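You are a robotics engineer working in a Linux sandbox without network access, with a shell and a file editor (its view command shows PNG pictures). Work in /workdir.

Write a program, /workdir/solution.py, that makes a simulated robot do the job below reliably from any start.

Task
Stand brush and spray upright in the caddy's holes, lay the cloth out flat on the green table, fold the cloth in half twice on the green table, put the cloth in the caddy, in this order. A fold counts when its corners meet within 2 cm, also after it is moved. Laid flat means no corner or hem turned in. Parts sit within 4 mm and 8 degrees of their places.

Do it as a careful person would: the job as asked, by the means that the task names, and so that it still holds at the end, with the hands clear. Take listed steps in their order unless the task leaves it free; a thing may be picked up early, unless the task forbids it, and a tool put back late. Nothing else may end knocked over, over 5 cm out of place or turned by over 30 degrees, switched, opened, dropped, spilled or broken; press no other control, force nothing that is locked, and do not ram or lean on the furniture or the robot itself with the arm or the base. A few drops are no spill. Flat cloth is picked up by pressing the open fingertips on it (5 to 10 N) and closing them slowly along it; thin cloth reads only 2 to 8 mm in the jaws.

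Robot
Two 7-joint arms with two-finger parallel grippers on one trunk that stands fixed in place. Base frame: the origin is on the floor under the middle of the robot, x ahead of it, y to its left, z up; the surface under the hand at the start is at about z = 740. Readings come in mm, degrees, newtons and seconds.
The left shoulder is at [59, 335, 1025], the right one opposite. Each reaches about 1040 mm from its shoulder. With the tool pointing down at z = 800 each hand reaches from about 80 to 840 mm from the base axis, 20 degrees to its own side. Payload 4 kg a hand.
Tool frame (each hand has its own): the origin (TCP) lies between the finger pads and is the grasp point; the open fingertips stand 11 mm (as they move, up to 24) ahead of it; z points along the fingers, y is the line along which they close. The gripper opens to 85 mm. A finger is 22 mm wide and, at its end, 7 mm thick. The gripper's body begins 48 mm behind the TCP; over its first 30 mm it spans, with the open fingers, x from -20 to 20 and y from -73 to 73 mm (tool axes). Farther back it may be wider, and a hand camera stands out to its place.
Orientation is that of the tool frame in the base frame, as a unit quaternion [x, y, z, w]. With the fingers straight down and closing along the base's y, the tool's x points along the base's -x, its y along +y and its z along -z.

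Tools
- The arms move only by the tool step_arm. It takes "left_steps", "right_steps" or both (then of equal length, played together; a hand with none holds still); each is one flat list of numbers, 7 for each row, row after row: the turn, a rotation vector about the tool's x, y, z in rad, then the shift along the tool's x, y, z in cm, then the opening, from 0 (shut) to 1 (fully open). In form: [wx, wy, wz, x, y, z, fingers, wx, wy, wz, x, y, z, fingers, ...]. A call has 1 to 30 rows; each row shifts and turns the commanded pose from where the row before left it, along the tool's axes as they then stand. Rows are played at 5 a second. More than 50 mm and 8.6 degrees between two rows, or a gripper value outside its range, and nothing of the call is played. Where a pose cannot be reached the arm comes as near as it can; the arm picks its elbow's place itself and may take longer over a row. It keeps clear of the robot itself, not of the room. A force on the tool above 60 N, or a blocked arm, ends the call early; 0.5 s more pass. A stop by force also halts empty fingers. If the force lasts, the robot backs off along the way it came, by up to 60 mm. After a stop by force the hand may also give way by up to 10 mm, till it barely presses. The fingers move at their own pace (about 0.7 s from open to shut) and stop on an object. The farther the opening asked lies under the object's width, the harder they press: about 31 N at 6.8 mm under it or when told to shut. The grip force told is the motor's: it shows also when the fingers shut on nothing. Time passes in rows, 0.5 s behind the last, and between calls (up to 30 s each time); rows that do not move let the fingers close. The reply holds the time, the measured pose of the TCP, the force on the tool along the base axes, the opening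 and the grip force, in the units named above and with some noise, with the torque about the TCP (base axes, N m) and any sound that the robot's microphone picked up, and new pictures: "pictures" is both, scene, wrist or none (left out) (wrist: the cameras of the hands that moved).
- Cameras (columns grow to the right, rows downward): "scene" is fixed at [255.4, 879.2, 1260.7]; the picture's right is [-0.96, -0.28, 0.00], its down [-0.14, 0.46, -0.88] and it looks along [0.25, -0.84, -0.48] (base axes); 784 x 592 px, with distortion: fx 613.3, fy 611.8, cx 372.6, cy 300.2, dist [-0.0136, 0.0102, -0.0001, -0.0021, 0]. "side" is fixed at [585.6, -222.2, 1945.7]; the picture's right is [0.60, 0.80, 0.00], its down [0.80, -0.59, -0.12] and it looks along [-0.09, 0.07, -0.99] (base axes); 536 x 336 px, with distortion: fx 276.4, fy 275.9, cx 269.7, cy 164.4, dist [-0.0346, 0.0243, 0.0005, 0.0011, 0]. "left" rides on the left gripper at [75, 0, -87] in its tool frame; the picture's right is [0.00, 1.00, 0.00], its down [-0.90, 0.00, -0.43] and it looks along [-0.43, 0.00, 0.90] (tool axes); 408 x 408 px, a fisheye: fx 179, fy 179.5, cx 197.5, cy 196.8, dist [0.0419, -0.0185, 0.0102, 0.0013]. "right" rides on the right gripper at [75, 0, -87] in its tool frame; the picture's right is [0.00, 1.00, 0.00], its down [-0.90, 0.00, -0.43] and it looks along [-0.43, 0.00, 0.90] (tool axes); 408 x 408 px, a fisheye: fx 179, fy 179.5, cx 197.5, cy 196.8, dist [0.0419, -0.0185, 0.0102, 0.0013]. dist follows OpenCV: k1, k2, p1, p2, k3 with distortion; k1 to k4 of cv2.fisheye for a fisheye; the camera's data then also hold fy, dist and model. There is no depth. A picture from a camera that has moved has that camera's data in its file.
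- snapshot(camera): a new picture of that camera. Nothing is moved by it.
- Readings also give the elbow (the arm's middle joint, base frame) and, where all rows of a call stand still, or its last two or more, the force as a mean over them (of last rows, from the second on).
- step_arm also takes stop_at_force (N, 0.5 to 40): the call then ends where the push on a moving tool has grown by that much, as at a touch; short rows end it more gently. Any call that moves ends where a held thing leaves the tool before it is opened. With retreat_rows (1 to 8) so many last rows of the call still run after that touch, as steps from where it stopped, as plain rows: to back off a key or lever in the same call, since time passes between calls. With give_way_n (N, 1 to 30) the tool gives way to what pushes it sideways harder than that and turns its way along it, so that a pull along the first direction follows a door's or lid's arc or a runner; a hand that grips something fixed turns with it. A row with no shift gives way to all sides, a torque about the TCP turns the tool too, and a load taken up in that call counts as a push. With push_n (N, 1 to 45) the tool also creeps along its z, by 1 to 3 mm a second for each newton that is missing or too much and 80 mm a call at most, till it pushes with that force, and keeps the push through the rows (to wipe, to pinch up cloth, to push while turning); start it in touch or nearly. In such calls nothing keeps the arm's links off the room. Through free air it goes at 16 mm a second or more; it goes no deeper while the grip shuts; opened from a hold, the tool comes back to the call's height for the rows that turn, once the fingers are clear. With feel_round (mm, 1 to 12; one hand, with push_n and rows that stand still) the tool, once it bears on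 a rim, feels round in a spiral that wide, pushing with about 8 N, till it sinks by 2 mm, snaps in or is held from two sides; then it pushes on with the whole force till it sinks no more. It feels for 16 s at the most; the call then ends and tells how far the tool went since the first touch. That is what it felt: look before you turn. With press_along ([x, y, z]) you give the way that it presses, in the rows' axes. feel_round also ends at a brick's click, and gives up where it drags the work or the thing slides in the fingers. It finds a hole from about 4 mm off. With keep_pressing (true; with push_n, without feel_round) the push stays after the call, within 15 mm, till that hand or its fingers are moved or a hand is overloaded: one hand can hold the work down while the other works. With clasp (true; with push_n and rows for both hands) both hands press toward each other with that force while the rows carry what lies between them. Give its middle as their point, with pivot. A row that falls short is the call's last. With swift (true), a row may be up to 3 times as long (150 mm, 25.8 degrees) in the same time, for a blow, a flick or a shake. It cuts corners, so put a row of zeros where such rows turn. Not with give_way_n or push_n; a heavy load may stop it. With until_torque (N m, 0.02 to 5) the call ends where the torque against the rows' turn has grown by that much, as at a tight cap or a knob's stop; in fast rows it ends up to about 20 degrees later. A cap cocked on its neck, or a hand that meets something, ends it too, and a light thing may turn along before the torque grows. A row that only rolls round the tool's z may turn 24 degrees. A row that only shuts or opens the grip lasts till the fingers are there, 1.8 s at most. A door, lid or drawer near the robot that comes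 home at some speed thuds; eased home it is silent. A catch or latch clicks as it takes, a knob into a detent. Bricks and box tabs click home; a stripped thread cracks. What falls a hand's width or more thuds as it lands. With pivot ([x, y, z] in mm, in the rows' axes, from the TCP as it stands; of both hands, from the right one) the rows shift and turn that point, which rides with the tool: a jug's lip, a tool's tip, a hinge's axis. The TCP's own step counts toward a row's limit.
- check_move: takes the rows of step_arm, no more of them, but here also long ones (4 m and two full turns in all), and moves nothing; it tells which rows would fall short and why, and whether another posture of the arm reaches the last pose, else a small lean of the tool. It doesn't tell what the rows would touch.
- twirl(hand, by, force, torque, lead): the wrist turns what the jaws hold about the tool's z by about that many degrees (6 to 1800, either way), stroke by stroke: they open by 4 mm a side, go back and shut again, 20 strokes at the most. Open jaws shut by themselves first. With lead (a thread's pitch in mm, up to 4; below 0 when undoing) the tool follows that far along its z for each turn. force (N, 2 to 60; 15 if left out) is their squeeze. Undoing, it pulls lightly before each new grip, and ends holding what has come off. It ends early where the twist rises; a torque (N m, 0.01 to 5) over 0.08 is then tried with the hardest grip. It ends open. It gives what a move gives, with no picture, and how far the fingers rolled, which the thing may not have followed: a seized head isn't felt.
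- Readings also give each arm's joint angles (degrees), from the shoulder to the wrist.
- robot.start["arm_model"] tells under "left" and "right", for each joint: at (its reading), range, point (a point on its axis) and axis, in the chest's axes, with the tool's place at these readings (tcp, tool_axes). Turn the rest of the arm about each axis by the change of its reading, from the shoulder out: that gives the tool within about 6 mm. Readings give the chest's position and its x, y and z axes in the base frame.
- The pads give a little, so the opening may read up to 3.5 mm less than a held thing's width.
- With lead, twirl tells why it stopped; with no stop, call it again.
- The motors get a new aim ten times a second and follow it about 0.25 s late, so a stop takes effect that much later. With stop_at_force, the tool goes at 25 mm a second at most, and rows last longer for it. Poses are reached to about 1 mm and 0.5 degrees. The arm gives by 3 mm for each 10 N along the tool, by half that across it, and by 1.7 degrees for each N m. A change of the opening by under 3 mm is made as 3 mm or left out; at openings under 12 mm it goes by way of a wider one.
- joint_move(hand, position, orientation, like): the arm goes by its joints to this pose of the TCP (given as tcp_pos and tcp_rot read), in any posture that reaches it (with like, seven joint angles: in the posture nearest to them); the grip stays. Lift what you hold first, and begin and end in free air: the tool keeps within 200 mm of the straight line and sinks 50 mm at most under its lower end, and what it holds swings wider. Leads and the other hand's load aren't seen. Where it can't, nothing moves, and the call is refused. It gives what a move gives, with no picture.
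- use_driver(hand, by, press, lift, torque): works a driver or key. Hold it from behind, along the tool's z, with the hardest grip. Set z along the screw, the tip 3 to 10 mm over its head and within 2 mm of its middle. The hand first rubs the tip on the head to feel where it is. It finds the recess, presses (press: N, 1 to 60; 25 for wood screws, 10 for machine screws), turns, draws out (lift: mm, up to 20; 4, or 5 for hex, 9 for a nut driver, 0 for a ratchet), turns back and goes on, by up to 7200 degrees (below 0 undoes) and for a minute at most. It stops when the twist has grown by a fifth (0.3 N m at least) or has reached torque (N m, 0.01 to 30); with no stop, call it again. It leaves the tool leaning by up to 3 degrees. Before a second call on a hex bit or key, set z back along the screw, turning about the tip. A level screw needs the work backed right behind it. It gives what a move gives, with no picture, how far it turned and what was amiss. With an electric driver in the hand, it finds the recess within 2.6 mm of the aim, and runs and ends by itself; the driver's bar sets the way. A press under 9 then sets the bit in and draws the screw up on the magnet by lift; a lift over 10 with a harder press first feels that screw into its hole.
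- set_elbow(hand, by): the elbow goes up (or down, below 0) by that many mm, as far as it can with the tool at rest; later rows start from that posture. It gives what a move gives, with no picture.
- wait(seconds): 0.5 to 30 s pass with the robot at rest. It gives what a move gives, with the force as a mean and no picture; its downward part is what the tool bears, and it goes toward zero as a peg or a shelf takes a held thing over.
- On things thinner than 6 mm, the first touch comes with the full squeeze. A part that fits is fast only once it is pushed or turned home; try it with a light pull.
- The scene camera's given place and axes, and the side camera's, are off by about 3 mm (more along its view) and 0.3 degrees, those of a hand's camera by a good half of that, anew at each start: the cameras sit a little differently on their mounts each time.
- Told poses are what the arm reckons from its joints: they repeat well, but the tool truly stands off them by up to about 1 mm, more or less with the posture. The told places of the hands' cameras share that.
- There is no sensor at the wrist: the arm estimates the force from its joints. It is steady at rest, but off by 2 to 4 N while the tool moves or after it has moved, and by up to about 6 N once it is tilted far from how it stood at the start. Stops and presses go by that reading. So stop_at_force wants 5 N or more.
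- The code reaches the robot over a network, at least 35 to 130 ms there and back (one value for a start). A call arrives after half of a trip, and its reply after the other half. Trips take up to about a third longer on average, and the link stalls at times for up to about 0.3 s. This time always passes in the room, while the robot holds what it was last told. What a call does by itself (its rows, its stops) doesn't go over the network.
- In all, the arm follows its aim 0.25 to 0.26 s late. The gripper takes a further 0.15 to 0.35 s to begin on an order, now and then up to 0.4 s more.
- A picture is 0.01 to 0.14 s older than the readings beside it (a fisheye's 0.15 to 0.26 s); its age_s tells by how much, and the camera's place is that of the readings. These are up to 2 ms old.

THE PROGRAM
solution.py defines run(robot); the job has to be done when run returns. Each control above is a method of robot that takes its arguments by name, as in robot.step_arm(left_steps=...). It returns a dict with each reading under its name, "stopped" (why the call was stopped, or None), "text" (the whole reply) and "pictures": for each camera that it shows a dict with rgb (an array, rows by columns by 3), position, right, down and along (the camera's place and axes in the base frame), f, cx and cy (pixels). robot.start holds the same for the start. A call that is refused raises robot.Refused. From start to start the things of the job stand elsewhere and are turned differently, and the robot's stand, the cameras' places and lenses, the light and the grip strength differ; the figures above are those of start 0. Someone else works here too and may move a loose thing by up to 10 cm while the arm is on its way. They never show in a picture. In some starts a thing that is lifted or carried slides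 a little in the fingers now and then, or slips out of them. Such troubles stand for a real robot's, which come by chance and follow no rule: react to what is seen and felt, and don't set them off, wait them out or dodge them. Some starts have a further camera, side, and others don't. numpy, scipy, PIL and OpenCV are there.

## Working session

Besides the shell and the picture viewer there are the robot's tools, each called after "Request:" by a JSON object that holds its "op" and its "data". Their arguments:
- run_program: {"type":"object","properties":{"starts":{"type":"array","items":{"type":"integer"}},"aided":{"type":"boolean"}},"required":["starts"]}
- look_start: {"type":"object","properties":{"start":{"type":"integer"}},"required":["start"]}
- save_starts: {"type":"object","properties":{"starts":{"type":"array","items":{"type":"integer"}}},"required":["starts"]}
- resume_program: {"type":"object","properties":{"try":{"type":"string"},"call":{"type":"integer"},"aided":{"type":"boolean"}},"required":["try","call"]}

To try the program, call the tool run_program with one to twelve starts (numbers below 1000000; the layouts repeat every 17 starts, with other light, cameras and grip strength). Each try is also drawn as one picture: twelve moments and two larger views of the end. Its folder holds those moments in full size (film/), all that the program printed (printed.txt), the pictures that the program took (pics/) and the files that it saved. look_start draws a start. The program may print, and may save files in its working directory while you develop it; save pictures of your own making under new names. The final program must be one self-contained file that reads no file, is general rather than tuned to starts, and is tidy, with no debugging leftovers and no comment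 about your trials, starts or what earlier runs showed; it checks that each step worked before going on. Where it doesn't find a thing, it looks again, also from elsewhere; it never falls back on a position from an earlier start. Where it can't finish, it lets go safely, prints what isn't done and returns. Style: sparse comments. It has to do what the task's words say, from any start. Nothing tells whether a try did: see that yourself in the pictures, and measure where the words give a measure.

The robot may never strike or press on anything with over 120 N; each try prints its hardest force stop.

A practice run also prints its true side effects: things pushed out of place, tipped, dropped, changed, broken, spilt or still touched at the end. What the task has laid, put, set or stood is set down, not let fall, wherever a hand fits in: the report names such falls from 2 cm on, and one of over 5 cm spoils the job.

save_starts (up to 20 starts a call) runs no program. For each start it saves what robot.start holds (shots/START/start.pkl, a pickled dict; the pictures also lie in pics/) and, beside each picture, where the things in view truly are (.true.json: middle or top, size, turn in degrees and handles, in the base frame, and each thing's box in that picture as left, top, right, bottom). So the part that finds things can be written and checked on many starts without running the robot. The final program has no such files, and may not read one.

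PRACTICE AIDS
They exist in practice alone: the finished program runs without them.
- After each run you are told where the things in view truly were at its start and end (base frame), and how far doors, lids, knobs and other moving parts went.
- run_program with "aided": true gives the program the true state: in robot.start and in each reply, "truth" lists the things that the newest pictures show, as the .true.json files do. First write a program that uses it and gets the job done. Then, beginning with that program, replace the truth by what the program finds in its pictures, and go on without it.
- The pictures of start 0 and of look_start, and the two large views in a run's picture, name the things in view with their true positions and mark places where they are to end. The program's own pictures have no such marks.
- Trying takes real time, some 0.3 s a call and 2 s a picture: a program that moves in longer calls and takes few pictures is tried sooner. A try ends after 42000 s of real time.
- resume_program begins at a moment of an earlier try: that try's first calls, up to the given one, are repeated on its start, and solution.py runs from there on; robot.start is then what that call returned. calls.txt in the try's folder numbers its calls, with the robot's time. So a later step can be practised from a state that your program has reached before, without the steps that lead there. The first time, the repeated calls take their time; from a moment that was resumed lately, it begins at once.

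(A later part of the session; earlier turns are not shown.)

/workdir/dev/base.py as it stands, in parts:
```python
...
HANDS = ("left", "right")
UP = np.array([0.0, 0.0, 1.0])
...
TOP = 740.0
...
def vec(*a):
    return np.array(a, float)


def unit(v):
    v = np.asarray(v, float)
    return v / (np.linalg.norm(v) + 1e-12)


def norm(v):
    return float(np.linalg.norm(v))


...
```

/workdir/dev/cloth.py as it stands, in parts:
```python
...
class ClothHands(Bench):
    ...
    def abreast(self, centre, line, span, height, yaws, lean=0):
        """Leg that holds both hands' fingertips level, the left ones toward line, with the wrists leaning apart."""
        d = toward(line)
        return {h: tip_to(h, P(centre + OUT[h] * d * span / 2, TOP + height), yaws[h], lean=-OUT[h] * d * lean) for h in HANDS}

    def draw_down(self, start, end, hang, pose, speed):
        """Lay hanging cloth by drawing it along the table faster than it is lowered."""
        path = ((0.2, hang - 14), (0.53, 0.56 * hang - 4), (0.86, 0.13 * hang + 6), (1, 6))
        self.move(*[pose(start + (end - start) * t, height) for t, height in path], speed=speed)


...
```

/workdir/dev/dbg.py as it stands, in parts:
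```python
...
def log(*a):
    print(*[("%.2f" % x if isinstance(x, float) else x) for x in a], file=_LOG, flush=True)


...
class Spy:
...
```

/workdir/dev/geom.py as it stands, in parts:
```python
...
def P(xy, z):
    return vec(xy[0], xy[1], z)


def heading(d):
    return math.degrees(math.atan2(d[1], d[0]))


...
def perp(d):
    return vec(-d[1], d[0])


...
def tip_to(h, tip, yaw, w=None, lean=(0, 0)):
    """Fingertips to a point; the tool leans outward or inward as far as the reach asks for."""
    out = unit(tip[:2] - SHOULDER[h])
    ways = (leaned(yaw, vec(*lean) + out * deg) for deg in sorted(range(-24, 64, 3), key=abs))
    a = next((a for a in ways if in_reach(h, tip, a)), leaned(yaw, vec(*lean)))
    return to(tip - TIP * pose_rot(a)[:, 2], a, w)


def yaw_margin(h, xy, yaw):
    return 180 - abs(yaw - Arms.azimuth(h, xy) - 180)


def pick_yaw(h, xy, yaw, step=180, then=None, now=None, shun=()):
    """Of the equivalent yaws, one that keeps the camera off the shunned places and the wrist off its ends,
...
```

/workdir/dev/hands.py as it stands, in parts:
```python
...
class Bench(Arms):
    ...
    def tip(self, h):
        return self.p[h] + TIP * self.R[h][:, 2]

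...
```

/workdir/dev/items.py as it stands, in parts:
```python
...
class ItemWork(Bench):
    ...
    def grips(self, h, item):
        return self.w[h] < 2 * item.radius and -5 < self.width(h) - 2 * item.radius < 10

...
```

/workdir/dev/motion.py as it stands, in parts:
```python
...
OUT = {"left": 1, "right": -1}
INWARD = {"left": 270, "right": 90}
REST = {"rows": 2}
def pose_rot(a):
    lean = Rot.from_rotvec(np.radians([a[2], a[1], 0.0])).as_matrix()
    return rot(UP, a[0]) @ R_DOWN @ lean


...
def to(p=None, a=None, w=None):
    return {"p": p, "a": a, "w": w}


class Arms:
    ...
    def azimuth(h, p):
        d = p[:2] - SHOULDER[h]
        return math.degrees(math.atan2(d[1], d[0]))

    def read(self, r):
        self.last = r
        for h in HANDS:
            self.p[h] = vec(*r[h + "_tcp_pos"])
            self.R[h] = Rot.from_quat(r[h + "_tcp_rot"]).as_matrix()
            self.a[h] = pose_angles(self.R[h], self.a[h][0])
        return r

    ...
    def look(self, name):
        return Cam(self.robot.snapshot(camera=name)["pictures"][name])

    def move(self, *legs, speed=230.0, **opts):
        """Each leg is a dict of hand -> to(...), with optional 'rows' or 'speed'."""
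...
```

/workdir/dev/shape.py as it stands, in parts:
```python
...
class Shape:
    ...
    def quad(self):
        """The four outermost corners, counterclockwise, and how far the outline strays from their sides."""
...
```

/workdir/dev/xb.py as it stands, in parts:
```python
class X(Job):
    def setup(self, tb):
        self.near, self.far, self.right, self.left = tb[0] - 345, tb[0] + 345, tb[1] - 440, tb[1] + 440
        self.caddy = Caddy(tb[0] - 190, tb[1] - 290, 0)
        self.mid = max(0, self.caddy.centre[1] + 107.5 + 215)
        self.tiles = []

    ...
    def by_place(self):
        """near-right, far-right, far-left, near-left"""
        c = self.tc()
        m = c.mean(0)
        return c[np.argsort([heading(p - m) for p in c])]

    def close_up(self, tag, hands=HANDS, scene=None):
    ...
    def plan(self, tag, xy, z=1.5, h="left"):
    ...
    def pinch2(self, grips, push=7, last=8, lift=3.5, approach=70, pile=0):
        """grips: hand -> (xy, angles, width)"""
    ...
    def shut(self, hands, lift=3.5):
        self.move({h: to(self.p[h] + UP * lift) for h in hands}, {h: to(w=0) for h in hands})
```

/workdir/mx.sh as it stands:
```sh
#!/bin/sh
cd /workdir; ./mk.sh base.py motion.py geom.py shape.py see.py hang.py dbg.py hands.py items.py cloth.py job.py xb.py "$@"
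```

Request:
{"op": "resume_program", "data": {"try": "016_start24", "call": 96, "aided": true}}

```text
start 24: the program ran to its end; ended at 280 s after 51 calls; force stops 0; side effects: none; picture: runs/017_start24/film.png
truly, at the start (base frame, mm): dusting brush middle [720.0, -318.0, 797.0], turned 94.0 degrees; screen spray middle [683.0, -422.0, 796.0], turned 70.0 degrees; cloth middle [488.0, 274.0, 758.0], its own corners [[577.0, 211.0, 741.0], [493.0, 225.0, 741.0], [390.0, 318.0, 741.0], [562.0, 260.0, 741.0]], 18% lying open; green table top [585.0, -40.0, 740.0], turned -90.0 degrees; caddy top [395.0, -330.0, 744.0], turned -90.0 degrees; caddy middle [420.0, -330.0, 757.0], turned -90.0 degrees
truly, at the end (base frame, mm): dusting brush middle [527.0, -289.0, 801.0], turned 94.0 degrees; screen spray middle [528.0, -369.0, 800.0], turned 70.0 degrees; cloth middle [558.0, -2.0, 742.0], its own corners [[714.0, 147.0, 743.0], [708.0, -158.0, 747.0], [405.0, -153.0, 741.0], [417.0, 157.0, 747.0]], 96% lying open; green table top [585.0, -40.0, 740.0], turned -90.0 degrees; caddy top [395.0, -330.0, 744.0], turned -90.0 degrees; caddy middle [420.0, -330.0, 757.0], turned -90.0 degrees
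```

```bash
cd /workdir; grep -v '^  #' runs/017_start24/log.txt | cut -c1-260; grep 'push_n' runs/017_start24/log.txt | cut -c1-260
```

```text
ROUND near {'left': (15, 36), 'right': (12, 46)}
-- 0 closed t 208.00 open 0.93 top 753.00 [[711, 155, 742], [707, -161, 741], [427, -154, 742], [427, 152, 752]] l: w8.1 rel[-3.7 12.7 10.4] r: w9.9 rel[-3.8 -8.7  0.2]
-- 0 up t 215.20 open 0.87 top 779.00 [[699, 161, 741], [702, -154, 741], [436, -154, 770], [438, 152, 779]] l: w2.5 rel[ 0.2 12.2 12.2] r: w2.8 rel[-1.  -8.5  3.5]
-- 0 free t 219.00 open 0.96 top 754.00 [[700, 162, 741], [701, -155, 741], [400, -150, 741], [407, 155, 754]] l: w40.3 rel[-20.5  14.8 -14.9] r: w40.0 rel[-27.5  -3.8 -27.6]
ROUND far {'left': (20, 32), 'right': (8, 30)}
-- 1 closed t 225.60 open 0.95 top 754.00 [[691, 161, 740], [697, -152, 741], [403, -148, 741], [414, 158, 754]] l: w9.3 rel[ 9.8 13.2 -1.7] r: w9.6 rel[  3.6 -12.1  -0.9]
-- 1 up t 232.80 open 0.87 top 776.00 [[675, 161, 751], [690, -147, 756], [410, -151, 741], [418, 153, 754]] l: w2.5 rel[  3.3  12.4 -13.4] r: w2.5 rel[ 5.7 -6.9 -8. ]
-- 1 free t 236.50 open 0.95 top 754.00 [[711, 161, 741], [711, -151, 741], [409, -152, 741], [418, 153, 754]] l: w40.3 rel[ 28.9  12.4 -25.2] r: w40.3 rel[ 16.2 -10.6 -25.5]
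ROUND near {'left': (16, 28), 'right': (18, 50)}
-- 2 closed t 247.90 open 0.91 top 754.00 [[711, 148, 741], [693, -164, 741], [432, -148, 751], [426, 154, 741]] l: w8.1 rel[-7.5 15.6 -0.8] r: w8.7 rel[  2.7 -10.4   9.3]
-- 2 up t 255.20 open 0.87 top 779.00 [[709, 150, 741], [693, -163, 741], [434, -150, 778], [428, 154, 763]] l: w2.5 rel[-12.8  15.6  -4.2] r: w2.8 rel[ -0.7 -11.3  12. ]
-- 2 free t 258.80 open 0.96 top 752.00 [[707, 153, 741], [693, -160, 741], [399, -153, 741], [405, 157, 746]] l: w40.3 rel[-25.8  17.8 -22.8] r: w40.0 rel[-26.  -15.1 -26.9]
ROUND far {'left': (10, 38), 'right': (4, 30)}
-- 3 closed t 265.20 open 0.95 top 752.00 [[701, 148, 741], [687, -156, 743], [401, -151, 741], [415, 158, 747]] l: w6.8 rel[ 2.7 10.2 -0.6] r: w8.4 rel[ -3.9 -11.3   1.1]
-- 3 up t 272.50 open 0.91 top 774.00 [[689, 149, 763], [696, -150, 757], [404, -153, 741], [417, 157, 747]] l: w2.5 rel[ 0.7 10.  -0.5] r: w1.6 rel[14.6 -5.3 -7.5]
-- 3 free t 276.30 open 0.96 top 751.00 [[714, 147, 743], [708, -158, 747], [405, -153, 741], [417, 157, 747]] l: w40.3 rel[ 15.7   8.3 -22.7] r: w39.7 rel[ 16.  -13.1 -20.1]
-- PLAN end t 280.20 open 0.96 top 751.00 [[714, 147, 743], [708, -158, 747], [405, -153, 741], [417, 157, 747]]
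   stage? area 0.979 stray 5.2 skew 3.0 whole True [294.6 304.3 304.4 310.1] gaps [297. 303. 305. 310. 429. 431.] open 0.96
  #3 t=208.0 {'push_n': 7} | l [430.6, 139.4, 765.6] F[-1.3, 0.8, 6.2] w8.1 g0.8 j[47, 42, 29, 113, -35, 34, -85] | r [430.6, -145.4, 765.8] F[1.6, -0.3, 6.8] w9.9 g1.5 j[33, 39, 10, 114, -14, 28, -103]
  #15 t=225.6 {'push_n': 7} | l [681.2, 147.8, 765.7] F[-0.7, -1.7, 7.5] w9.3 g0.0 j[28, 64, 31, 57, -30, 66, -91] | r [693.4, -140.1, 765.9] F[-0.6, 0.0, 6.9] w9.6 g1.5 j[22, 64, 14, 52, -14, 65, -99]
  #27 t=247.9 {'push_n': 7} | l [433.5, 138.5, 765.8] F[0.4, 0.1, 6.9] w8.1 g0.1 j[45, 41, 26, 112, -32, 33, -85] | r [429.2, -137.6, 765.7] F[1.8, -0.3, 7.0] w8.7 g6.4 j[37, 39, 13, 113, -17, 29, -104]
  #39 t=265.2 {'push_n': 7} | l [698.3, 137.9, 765.6] F[-3.0, -0.2, 8.2] w6.8 g0.3 j[26, 66, 28, 51, -28, 68, -90] | r [690.9, -144.8, 765.9] F[-0.4, 0.6, 7.2] w8.4 g1.0 j[23, 64, 17, 54, -17, 65, -100]
```

View /workdir/runs/017_start24/close.png

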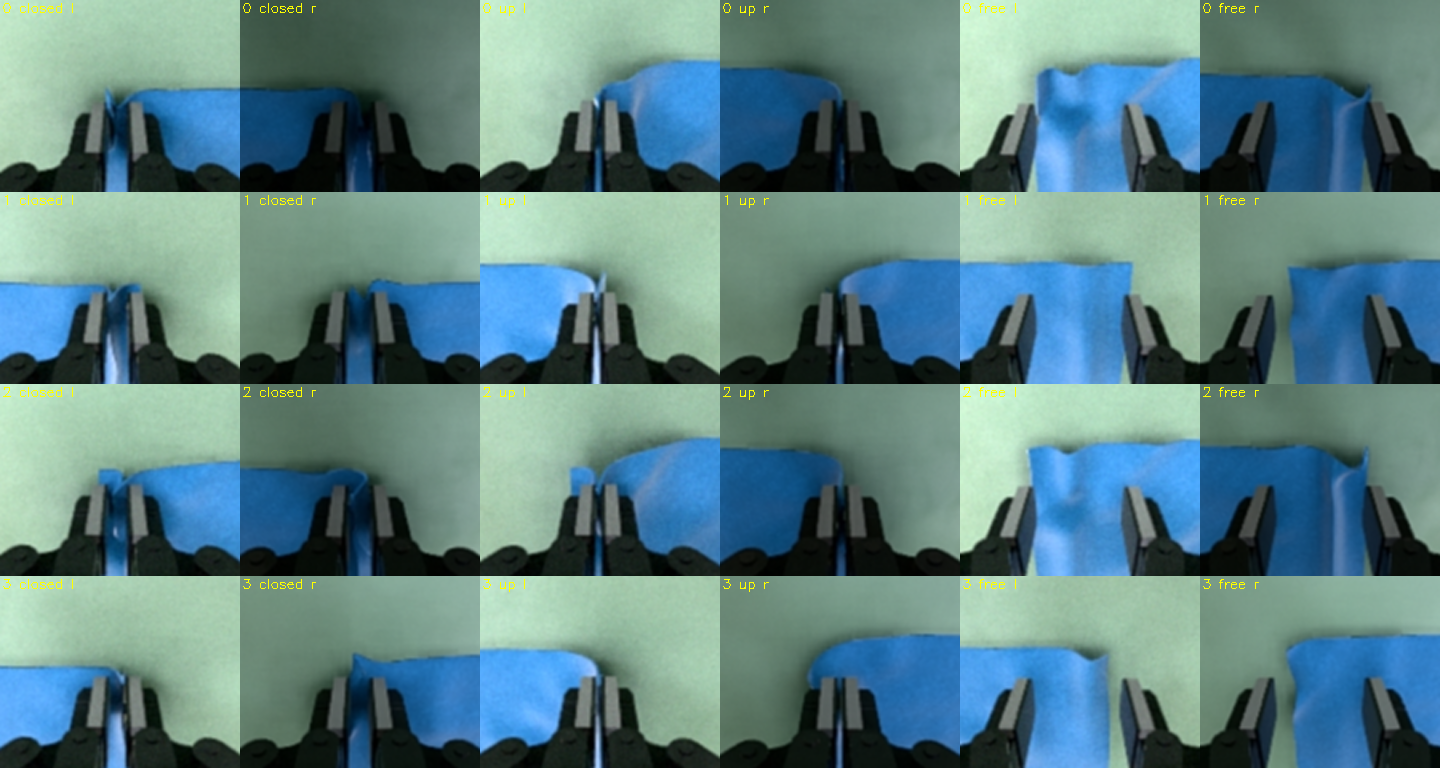

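```bash
cd /workdir/dev; grep '^  #' ../runs/017_start24/log.txt | head -8 | cut -c1-150; cat >> xb.py <<'E'

    def hem(self, ends, inward, depth, width, inset=14, yaws=None, pitch=None):
        d = unit(ends["left"] - ends["right"])
        yaws = yaws or {h: INWARD[h] + heading(d) - 90 for h in HANDS}
        return {h: (ends[h] - OUT[h] * d * inset + inward * depth, vec(yaws[h], (pitch or {}).get(h, 0), 0), width) for h in HANDS}

    def pair(self, pts, height, yaws, lean=0):
        d = unit(pts["left"] - pts["right"])
        return {h: tip_to(h, P(pts[h], TOP + height), yaws[h], lean=-OUT[h] * d * lean) for h in HANDS}

    def release(self, w=34):
        self.move({h: to(w=w) for h in HANDS}, {"rows": 2}, {h: to(self.p[h] + UP * 30) for h in HANDS}, REST, speed=100)

    def fold_over(self, grips, goals, path, lean=0, speed=130):
        yaws = {h: grips[h][1][0] for h in HANDS}
        self.move(*[self.pair({h: grips[h][0] + (goals[h] - grips[h][0]) * t for h in HANDS}, z, yaws, lean) for t, z in path], speed=speed)
E
cat > x2.py <<'E'


def run(robot):
    robot = Spy(robot)
    j = X(robot)
    j.setup((585, -40))
    j.look("left")
    nr, fr, fl, nl = j.by_place()[:, :2]
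    g = j.hem({"left": fl, "right": fr}, vec(-1, 0), 11, 40)
    j.pinch2(g, last=10)
    j.shut(HANDS)
    span = norm(g["left"][0] - g["right"][0]) - 2
    pose = lambda xy, z: j.abreast(xy, 90, span, z, INWARD)
    j.move(pose(vec(715, 0), 80), pose(vec(735, 0), 325), {"rows": 3})
    j.close_up("hung", scene=vec(735, 0, 900))
    j.draw_down(vec(735, 0), vec(335, 0), 300, pose, 200)
    j.close_up("laid", scene=vec(480, 0, 750))
    j.release()
    j.close_up("free", scene=vec(480, 0, 750))
    j.plan("flip", (490, 0))

    nr, fr, fl, nl = j.by_place()[:, :2]
    d = unit(fr - nr)
    yaws = {"left": 180 + heading(d), "right": 360 + heading(d)}
    yaws = {h: pick_yaw(h, p, yaws[h], 360) for h, p in (("left", fr), ("right", nr))}
    log("yaws", yaws)
    g = j.hem({"left": fr, "right": nr}, perp(d), 11, 40, yaws={"left": yaws["left"], "right": 180 + heading(d)}, pitch={"left": -10})
    j.pinch2(g, last=10)
    j.shut(HANDS)
    goals = {"left": fl - d * 14 - perp(d) * 20, "right": nl + d * 14 - perp(d) * 20}
    j.fold_over(g, goals, ((0.05, 25), (0.5, 135), (0.95, 28)))
    j.close_up("over", scene=vec(480, 80, 750))
    j.fold_over(g, goals, ((1, 8),))
    j.release()
    j.close_up("free", scene=vec(480, 80, 750))
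    s = j.plan("fold1", (490, 70), 3)

    q = s.quad()[0]
    q = q[np.argsort([heading(p - s.centre) for p in q])]
    nr, fr, fl, nl = q
    d = unit(fl - fr)
    g = j.hem({"left": fl, "right": fr}, perp(d), 18, 56, pitch={"left": -8, "right": -8})
    j.pinch2(g, last=12, pile=3)
    j.shut(HANDS)
    goals = {"left": nl - d * 14 + perp(d) * -30, "right": nr + d * 14 + perp(d) * -30}
    j.fold_over(g, goals, ((0.05, 25),), 8)
    j.close_up("up2", scene=vec(480, 80, 750))
    j.fold_over(g, goals, ((0.5, 130), (0.95, 32)), 8)
    j.close_up("over2", scene=vec(480, 80, 750))
    j.fold_over(g, goals, ((1, 12),), 8)
    j.release()
    j.close_up("free2", scene=vec(480, 80, 750))
    s = j.plan("fold2", (420, 70), 6)
E
python3 - <<'E'
import sys,os
os.chdir('/tmp')
exec(open('/workdir/dev/base.py').read()+open('/workdir/dev/motion.py').read()+open('/workdir/dev/geom.py').read())
for yaw in (0,90,180,270):
    print(yaw, pose_rot((yaw,0,0))[:,0].round(2), 'pitch-10 z', pose_rot((yaw,-10,0))[:,2].round(2))
for h,xy in (('left',(630,-150)),('left',(630,150)),('right',(350,-150)),('right',(350,150))):
    print(h,xy,Arms.azimuth(h,vec(*xy)),[ (y,round(yaw_margin(h,vec(*xy),y))) for y in (0,180,360)])
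E
```

```text
  #2 t=204.1  | l [429.5, 140.4, 766.8] F[-1.2, -2.2, 1.0] w36.3 g0.1 j[47, 41, 29, 113, -35, 34, -85] | r [429.6, -145.8, 765.7] F[0.8, -2.0, 1.2] w4
  #3 t=208.0 {'push_n': 7} | l [430.6, 139.4, 765.6] F[-1.3, 0.8, 6.2] w8.1 g0.8 j[47, 42, 29, 113, -35, 34, -85] | r [430.6, -145.4, 765.8] F[1.6, -0
  #6 t=213.9  | l [429.6, 139.9, 766.2] F[1.5, -1.3, 0.4] w2.5 g30.8 j[47, 41, 29, 113, -35, 34, -85] | r [429.3, -145.5, 766.1] F[1.1, 0.3, 1.3] w2.8
  #7 t=215.2  | l [437.7, 139.8, 790.8] F[-0.2, -2.1, -0.4] w2.5 g30.6 j[48, 39, 32, 111, -32, 38, -87] | r [436.9, -145.7, 790.5] F[0.7, 0.3, -0.7] w
  #10 t=216.3  | l [427.0, 140.3, 767.5] F[-0.5, -1.8, -2.1] w2.5 g30.9 j[47, 41, 29, 114, -35, 34, -85] | r [427.1, -145.7, 767.4] F[1.1, -0.4, -0.4]
  #11 t=219.0  | l [427.4, 140.2, 792.9] F[-0.6, -0.4, -0.3] w40.3 g0.2 j[49, 38, 32, 113, -32, 38, -87] | r [427.4, -146.2, 792.6] F[0.1, -1.1, -0.2]
  #14 t=222.3  | l [679.8, 148.6, 766.1] F[-1.4, -2.1, -0.9] w30.4 g0.0 j[28, 64, 31, 57, -30, 66, -91] | r [692.5, -140.6, 766.4] F[0.4, -0.9, -0.8] 
  #15 t=225.6 {'push_n': 7} | l [681.2, 147.8, 765.7] F[-0.7, -1.7, 7.5] w9.3 g0.0 j[28, 64, 31, 57, -30, 66, -91] | r [693.4, -140.1, 765.9] F[-0.6, 
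0 [-1.  0.  0.] pitch-10 z [ 0.17  0.   -0.98]
90 [-0. -1.  0.] pitch-10 z [ 0.    0.17 -0.98]
180 [ 1. -0.  0.] pitch-10 z [-0.17  0.   -0.98]
270 [0. 1. 0.] pitch-10 z [-0.   -0.17 -0.98]
left (630, -150) -40.344141432509936 [(0, 40), (180, 140), (360, -40)]
left (630, 150) -17.951961068611485 [(0, 18), (180, 162), (360, -18)]
right (350, -150) 32.44570484612705 [(0, -32), (180, 148), (360, 32)]
right (350, 150) 59.03624346792648 [(0, -59), (180, 121), (360, 59)]
```

```bash
cd /workdir/dev; python3 - <<'E'
s=open('x2.py').read()
s=s.replace('''    yaws = {h: pick_yaw(h, p, yaws[h], 360) for h, p in (("left", fr), ("right", nr))}
    log("yaws", yaws)
''','')
s=s.replace('yaws={"left": yaws["left"], "right": 180 + heading(d)}, pitch={"left": -10}','yaws=yaws, pitch={"left": 10}')
s=s.replace('perp(d) * 20','perp(d) * 26').replace('perp(d) * -30','perp(d) * -35')
open('x2.py','w').write(s)
E
../mx.sh x2.py
```

```text
ok
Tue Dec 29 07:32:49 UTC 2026
```

Request:
{"op": "resume_program", "data": {"try": "016_start24", "call": 96, "aided": true}}

```text
start 24: the program ran to its end; ended at 282 s after 52 calls; force stops 0; side effects: none; picture: runs/018_start24/film.png
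truly, at the start (base frame, mm): dusting brush middle [720.0, -318.0, 797.0], turned 94.0 degrees; screen spray middle [683.0, -422.0, 796.0], turned 70.0 degrees; cloth middle [488.0, 274.0, 758.0], its own corners [[577.0, 211.0, 741.0], [493.0, 225.0, 741.0], [390.0, 318.0, 741.0], [562.0, 260.0, 741.0]], 18% lying open; green table top [585.0, -40.0, 740.0], turned -90.0 degrees; caddy top [395.0, -330.0, 744.0], turned -90.0 degrees; caddy middle [420.0, -330.0, 757.0], turned -90.0 degrees
truly, at the end (base frame, mm): dusting brush middle [527.0, -289.0, 801.0], turned 94.0 degrees; screen spray middle [528.0, -369.0, 800.0], turned 70.0 degrees; cloth middle [404.0, 82.0, 747.0], its own corners [[362.0, 141.0, 743.0], [372.0, 164.0, 741.0], [335.0, 152.0, 752.0], [368.0, 161.0, 771.0]], 24% lying open; green table top [585.0, -40.0, 740.0], turned -90.0 degrees; caddy top [395.0, -330.0, 744.0], turned -90.0 degrees; caddy middle [420.0, -330.0, 757.0], turned -90.0 degrees
```

```bash
cd /workdir; grep -v '^  #' runs/018_start24/log.txt | cut -c1-260; grep 'stopped\|short\|force' runs/018_start24/log.txt | cut -c1-60,260-500
```

```text
-- hung t 212.30 open 0.08 top 1076.00 [[748, 156, 1056], [736, -158, 1063], [741, -150, 779], [749, 163, 789]] l: w2.5 rel[11.9 12.3 -8.1] r: w2.5 rel[ -0.5 -13.6  -0.8]
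-- laid t 216.10 open 0.91 top 760.00 [[350, 155, 742], [335, -157, 748], [614, -160, 743], [613, 155, 741]] l: w2.5 rel[14.  12.2 -2.7] r: w2.5 rel[  0.8 -13.7   1.9]
-- free t 218.80 open 0.92 top 759.00 [[352, 156, 749], [338, -159, 756], [614, -160, 743], [613, 155, 741]] l: w34.4 rel[ 15.7  14.  -24.8] r: w34.4 rel[  3.3 -16.2 -19.6]
-- PLAN flip t 222.70 open 0.92 top 759.00 [[352, 156, 749], [338, -159, 756], [614, -160, 743], [613, 155, 741]]
   stage? area 0.932 stray 9.2 skew 1.2 whole True [285.8 292.4 314.9 319. ] gaps [261. 276. 315. 315. 411. 418.] open 0.92
-- over t 239.40 open 0.44 top 790.00 [[348, 137, 750], [357, 116, 790], [612, 116, 762], [609, 140, 741]] l: w2.5 rel[13.3 -0.9 -2.3] r: w2.8 rel[-7.3  0.  23.7]
-- free t 242.90 open 0.46 top 758.00 [[345, 140, 744], [356, 162, 743], [613, 133, 755], [609, 146, 741]] l: w34.4 rel[ 14.1   4.7 -22.4] r: w33.5 rel[-20.5   9.8 -34.4]
-- PLAN fold1 t 246.70 open 0.46 top 758.00 [[345, 140, 744], [356, 162, 743], [613, 133, 755], [609, 146, 741]]
   stage? area 0.467 stray 20.4 skew 5.2 whole True [146.4 163.1 272.1 292.6] gaps [ 20.  25. 254. 259. 264. 268.] open 0.46
-- up2 t 270.00 open 0.39 top 784.00 [[365, 141, 744], [377, 163, 744], [588, 129, 771], [588, 147, 759]] l: w4.0 rel[ 2.1 -0.6  9.6] r: w4.0 rel[  0.3 118.3   8.3]
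-- over2 t 273.20 open 0.22 top 795.00 [[365, 141, 743], [376, 163, 741], [392, 142, 782], [391, 160, 770]] l: w4.0 rel[ 1.8 -0.6  9. ] r: w3.7 rel[ 17.  121.5   7.6]
-- free2 t 278.30 open 0.24 top 771.00 [[362, 141, 743], [372, 164, 741], [335, 152, 752], [368, 161, 771]] l: w34.1 rel[-15.8   8.2  -9.5] r: w34.1 rel[  1.6 133.  -37.2]
-- PLAN fold2 t 282.10 open 0.24 top 771.00 [[362, 141, 743], [372, 164, 741], [335, 152, 752], [368, 161, 771]]
   stage? area 0.241 stray 21.3 skew 5.6 whole True [136.  139.9 144.6 156. ] gaps [25. 30. 31. 35. 39. 40.] open 0.24
```

View /workdir/runs/018_start24/close.png

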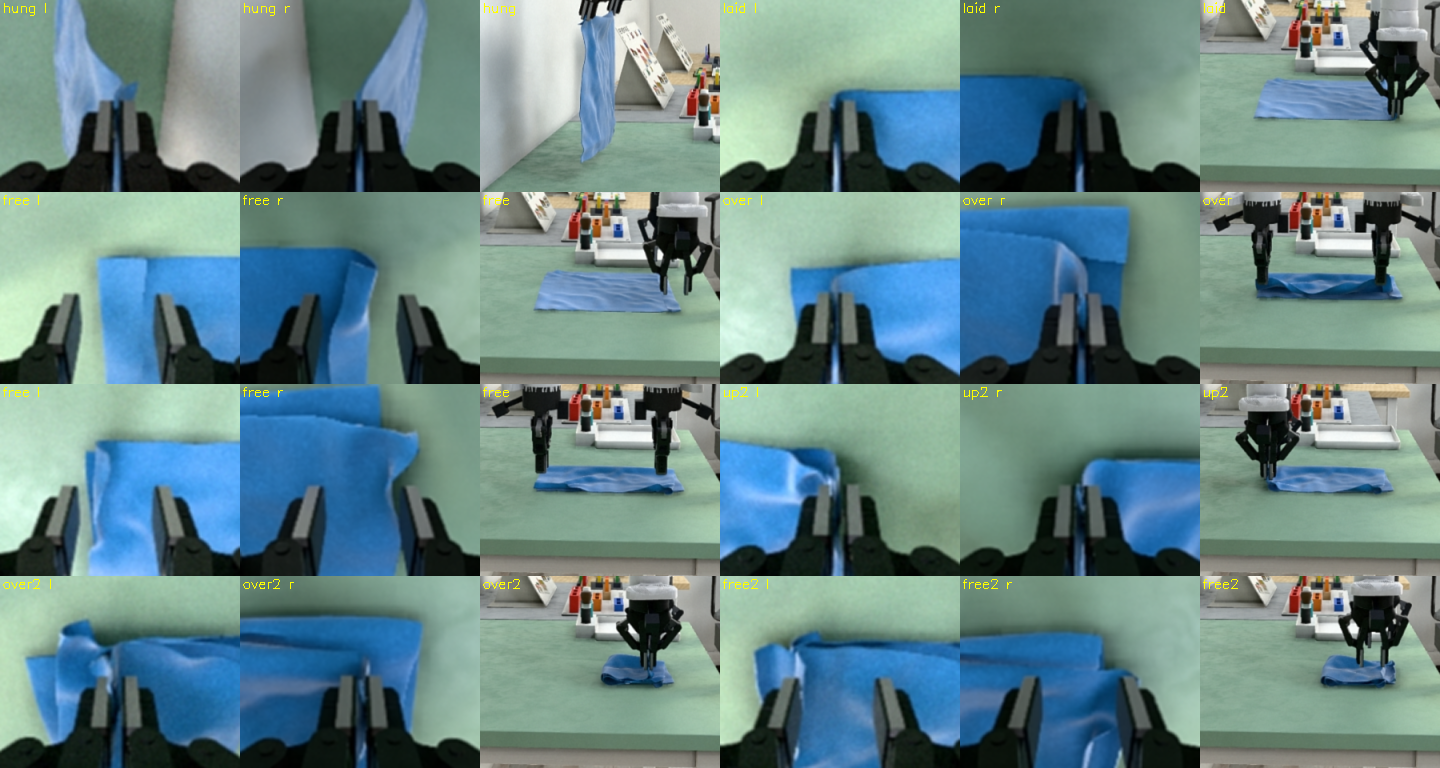

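View /workdir/runs/018_start24/plans.png

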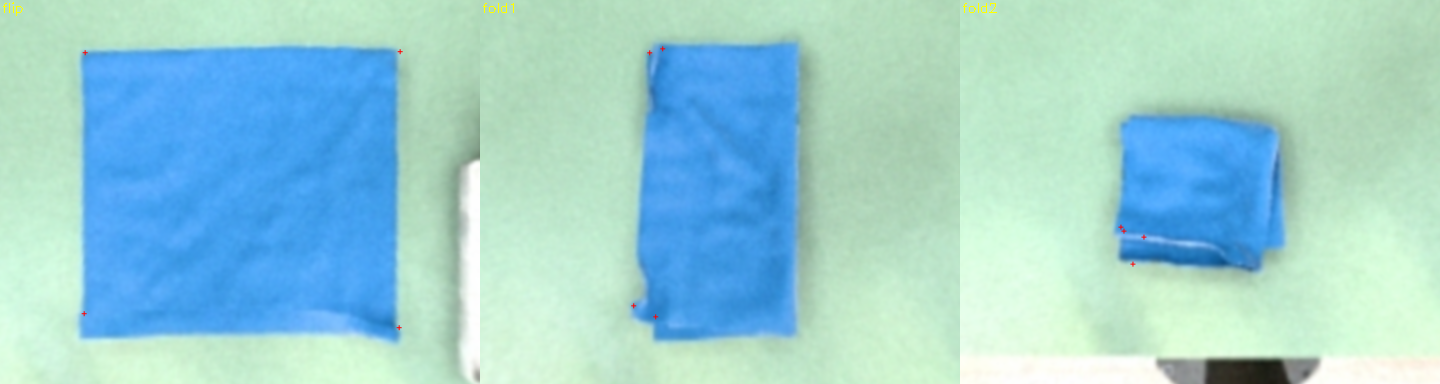

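```bash
cd /workdir/dev; cat > x3.py <<'E'


def lay(j, g, way, yaws, low):
    span = norm(j.tip("left") - j.tip("right"))
    pose = lambda xy, z: j.abreast(xy, 90, span, z, yaws)
    start, end = (vec(x, 0) for x in ((290, 690) if way > 0 else (735, 345)))
    c = (j.tip("left") + j.tip("right"))[:2] / 2
    j.move(pose(c + (start - c) * 0.05, 80), pose(c + (start - c) * 0.4, 230), pose(start, 310), {"rows": 2})
    hang = 285
    j.move(*[pose(start + (end - start) * t, z) for t, z in ((0.2, hang - 14), (0.53, 0.56 * hang), (0.86, 0.13 * hang + low), (1, low))], speed=200)
    return pose, end


def run(robot):
    robot = Spy(robot)
    j = X(robot)
    j.setup((585, -40))
    j.look("left")
    nr, fr, fl, nl = j.by_place()[:, :2]
    g = j.hem({"left": nl, "right": nr}, vec(1, 0), 29, 40)
    j.pinch2(g, last=10)
    j.shut(HANDS)
    pose, end = lay(j, g, -1, INWARD, 26)
    j.close_up("A high", scene=vec(380, 0, 750))
    j.move(pose(end + (28, 0), 4), REST, speed=80)
    j.close_up("A low", scene=vec(380, 0, 750))
    j.move(*[{h: to(j.p[h] + vec(-dx, 0, 0), w=w) for h in HANDS} for dx, w in ((0, 0), (0, 0), (0, 0), (6, 14), (12, 24), (18, 34), (24, 44), (32, 44), (40, 44), (48, 44))], push_n=5)
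    j.move({h: to(j.p[h] + UP * 35) for h in HANDS}, REST)
    j.close_up("A free", scene=vec(380, 0, 750))
    j.plan("A", (490, 0))

    nr, fr, fl, nl = j.by_place()[:, :2]
    g = j.hem({"left": fl, "right": fr}, vec(-1, 0), 11, 40)
    j.pinch2(g, last=10)
    j.shut(HANDS)
    pose, end = lay(j, g, 1, INWARD, 16)
    j.move(pose(end - (14, 0), 3), REST, speed=80)
    j.close_up("B low", scene=vec(650, 0, 750))
    j.release()
    j.close_up("B free", scene=vec(650, 0, 750))
    j.plan("B", (560, 0))

    nr, fr, fl, nl = j.by_place()[:, :2]
    d = unit(nl - nr)
    yaws = {h: 90 + heading(d) for h in HANDS}
    g = j.hem({"left": nl, "right": nr}, vec(1, 0), 13, 40, inset=11, yaws=yaws)
    j.pinch2(g, last=10)
    j.shut(HANDS)
    pose, end = lay(j, g, -1, {h: 180 for h in HANDS}, 5)
    j.close_up("C low", scene=vec(380, 0, 750))
    j.release()
    j.close_up("C free", scene=vec(380, 0, 750))
    j.plan("C", (490, 0))
E
../mx.sh x3.py; cat > ../sx.sh <<'E'
#!/bin/sh
cd /workdir; d=$(ls -d runs/* | tail -1); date; echo $d; grep -v '^  #' $d/log.txt | cut -c1-230; grep '^  #' $d/log.txt | grep -i 'stopped\|short' | cut -c1-30,200-500; cp $d/close.png $d/plans.png /tmp/ 2>/dev/null
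E
chmod +x ../sx.sh
```

```text
ok
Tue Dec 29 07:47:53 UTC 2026
```

Request:
{"op": "resume_program", "data": {"try": "016_start24", "call": 96, "aided": true}}

```text
start 24: the program ran to its end; ended at 277 s after 49 calls; force stops 0; side effects: none; picture: runs/019_start24/film.png
truly, at the start (base frame, mm): dusting brush middle [720.0, -318.0, 797.0], turned 94.0 degrees; screen spray middle [683.0, -422.0, 796.0], turned 70.0 degrees; cloth middle [488.0, 274.0, 758.0], its own corners [[577.0, 211.0, 741.0], [493.0, 225.0, 741.0], [390.0, 318.0, 741.0], [562.0, 260.0, 741.0]], 18% lying open; green table top [585.0, -40.0, 740.0], turned -90.0 degrees; caddy top [395.0, -330.0, 744.0], turned -90.0 degrees; caddy middle [420.0, -330.0, 757.0], turned -90.0 degrees
truly, at the end (base frame, mm): dusting brush middle [527.0, -289.0, 801.0], turned 94.0 degrees; screen spray middle [528.0, -369.0, 800.0], turned 70.0 degrees; cloth middle [485.0, 4.0, 742.0], its own corners [[636.0, 162.0, 741.0], [604.0, -146.0, 741.0], [327.0, -149.0, 749.0], [335.0, 154.0, 741.0]], 97% lying open; green table top [585.0, -40.0, 740.0], turned -90.0 degrees; caddy top [395.0, -330.0, 744.0], turned -90.0 degrees; caddy middle [420.0, -330.0, 757.0], turned -90.0 degrees
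```

```bash
/workdir/sx.sh
```

```text
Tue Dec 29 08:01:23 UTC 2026
runs/019_start24
-- A high t 222.20 open 0.87 top 778.00 [[614, 149, 741], [602, -167, 741], [338, -159, 758], [341, 156, 753]] l: w2.5 rel[ -5.3  13.1 -13. ] r: w3.7 rel[ -8.5 -17.   -8.3]
-- A low t 223.90 open 0.79 top 760.00 [[613, 148, 741], [604, -167, 741], [363, -160, 741], [359, 155, 742]] l: w2.8 rel[-14.3  13.4  -1.7] r: w3.7 rel[ -9.3 -17.4  -2.7]
-- A free t 227.80 open 0.97 top 755.00 [[590, 168, 741], [606, -149, 741], [300, -164, 746], [292, 152, 742]] l: w44.0 rel[-32.6  10.6 -33.2] r: w44.3 rel[-24.4 -22.  -28.3]
-- PLAN A t 231.80 open 0.97 top 755.00 [[590, 168, 741], [606, -149, 741], [300, -164, 746], [292, 152, 742]]
   stage? area 0.997 stray 6.6 skew 10.1 whole True [296.3 306.1 310.9 318.8] gaps [298. 306. 316. 317. 435. 441.] open 0.97
-- B low t 248.40 open 0.88 top 756.00 [[677, 153, 746], [687, -145, 741], [418, -160, 747], [417, 158, 742]] l: w2.5 rel[0.6 8.8 2.8] r: w2.5 rel[10.4 -0.5 -3.1]
-- B free t 251.20 open 0.95 top 756.00 [[690, 161, 744], [724, -148, 741], [428, -177, 748], [410, 140, 742]] l: w34.4 rel[ 14.   16.9 -28.2] r: w34.4 rel[ 47.1  -3.5 -32.6]
-- PLAN B t 255.10 open 0.95 top 756.00 [[690, 161, 744], [724, -148, 741], [428, -177, 748], [410, 140, 742]]
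   stage? area 0.966 stray 17.7 skew 3.5 whole True [275.6 285.6 316.8 318.6] gaps [281. 297. 311. 318. 426. 428.] open 0.95
-- C low t 269.80 open 0.96 top 759.00 [[636, 162, 741], [604, -146, 741], [329, -145, 756], [335, 142, 743]] l: w2.5 rel[-13.5  -0.1  -1. ] r: w1.9 rel[-17.7  -0.7   8.9]
-- C free t 273.40 open 0.97 top 757.00 [[636, 162, 741], [604, -146, 741], [327, -149, 749], [335, 154, 741]] l: w34.4 rel[-12.7   8.9 -32. ] r: w34.1 rel[-19.4  -1.5 -27.2]
-- PLAN C t 276.60 open 0.97 top 757.00 [[636, 162, 741], [604, -146, 741], [327, -149, 749], [335, 154, 741]]
   stage? area 0.986 stray 15.5 skew 17.3 whole True [288.  300.5 301.3 319.6] gaps [277. 301. 303. 310. 403. 438.] open 0.97
```

View /tmp/close.png

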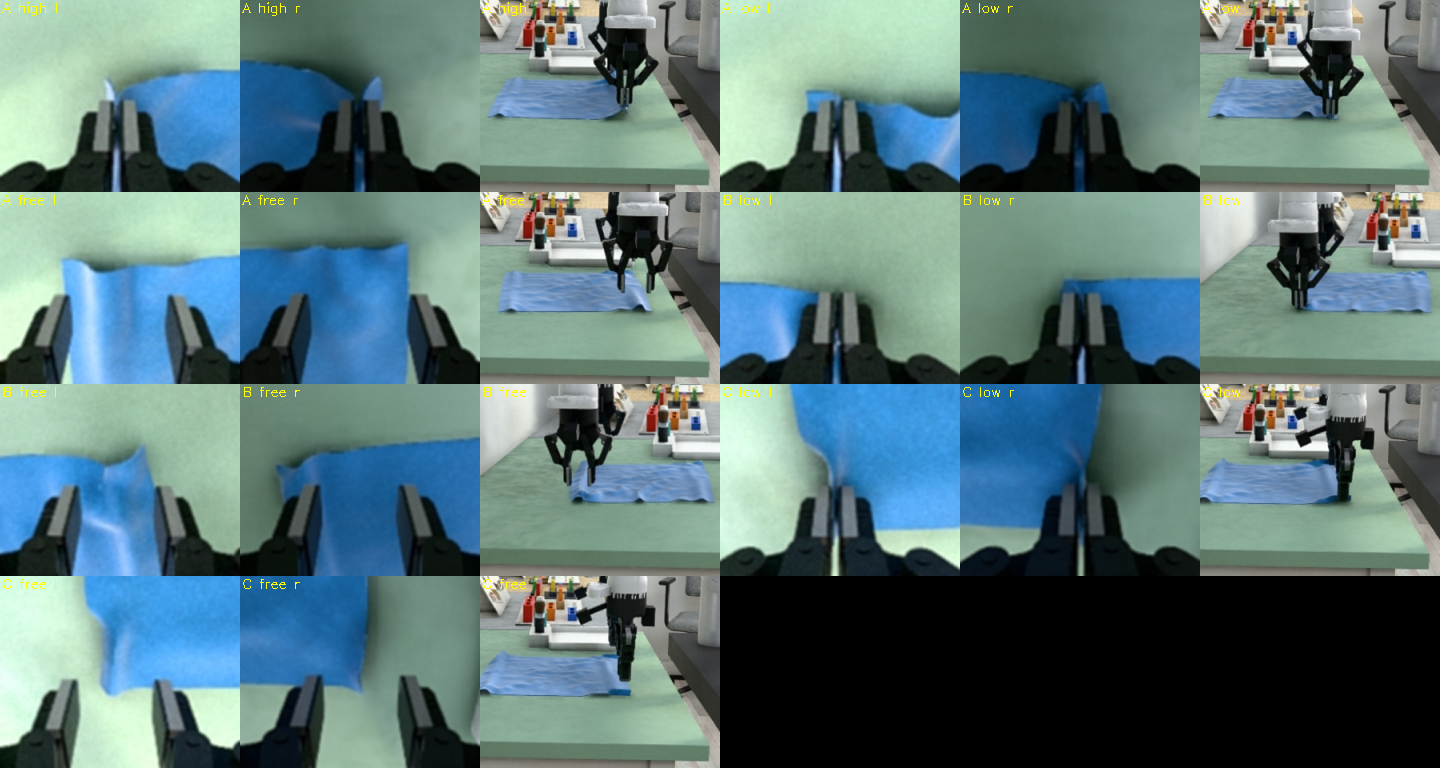

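View /tmp/plans.png

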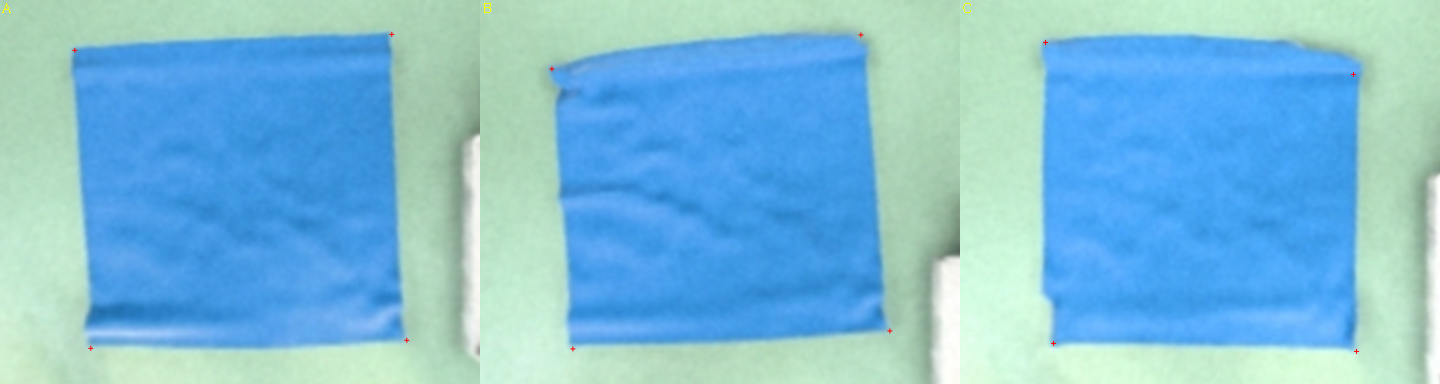

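```bash
cd /workdir; ls runs/018_start24/pics | head -40; ls runs/016_start24/pics | grep scene; ls runs/016_start35/pics | grep scene
```

```text
123_left.json
123_left.png
124_left.json
124_left.png
130_left.json
130_left.png
131_right.json
131_right.png
132_scene.json
132_scene.png
134_left.json
134_left.png
135_right.json
135_right.png
136_scene.json
136_scene.png
138_left.json
138_left.png
139_right.json
139_right.png
140_scene.json
140_scene.png
142_left.json
142_left.png
149_left.json
149_left.png
150_right.json
150_right.png
151_scene.json
151_scene.png
154_left.json
154_left.png
155_right.json
155_right.png
156_scene.json
156_scene.png
158_left.json
158_left.png
165_left.json
165_left.png
000_scene.json
000_scene.png
008_scene.json
008_scene.png
129_scene.json
129_scene.png
142_scene.json
142_scene.png
000_scene.json
000_scene.png
008_scene.json
008_scene.png
039_scene.json
039_scene.png
151_scene.json
151_scene.png
163_scene.json
163_scene.png
```

```bash
cd /workdir; python3 - <<'E'
import cv2,numpy as np
a=cv2.imread('runs/018_start24/pics/132_scene.png'); b=cv2.imread('runs/016_start24/pics/129_scene.png'); c=cv2.imread('runs/016_start35/pics/151_scene.png');d=cv2.imread('runs/016_start35/pics/163_scene.png')
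print(a.shape,c.shape)
def fit(x): return cv2.resize(x,(784,592))
cv2.imwrite('/tmp/m.png',np.vstack([np.hstack([fit(a),fit(b)]),np.hstack([fit(c),fit(d)])]))
E
```

```text
(592, 784, 3) (592, 784, 3)
```

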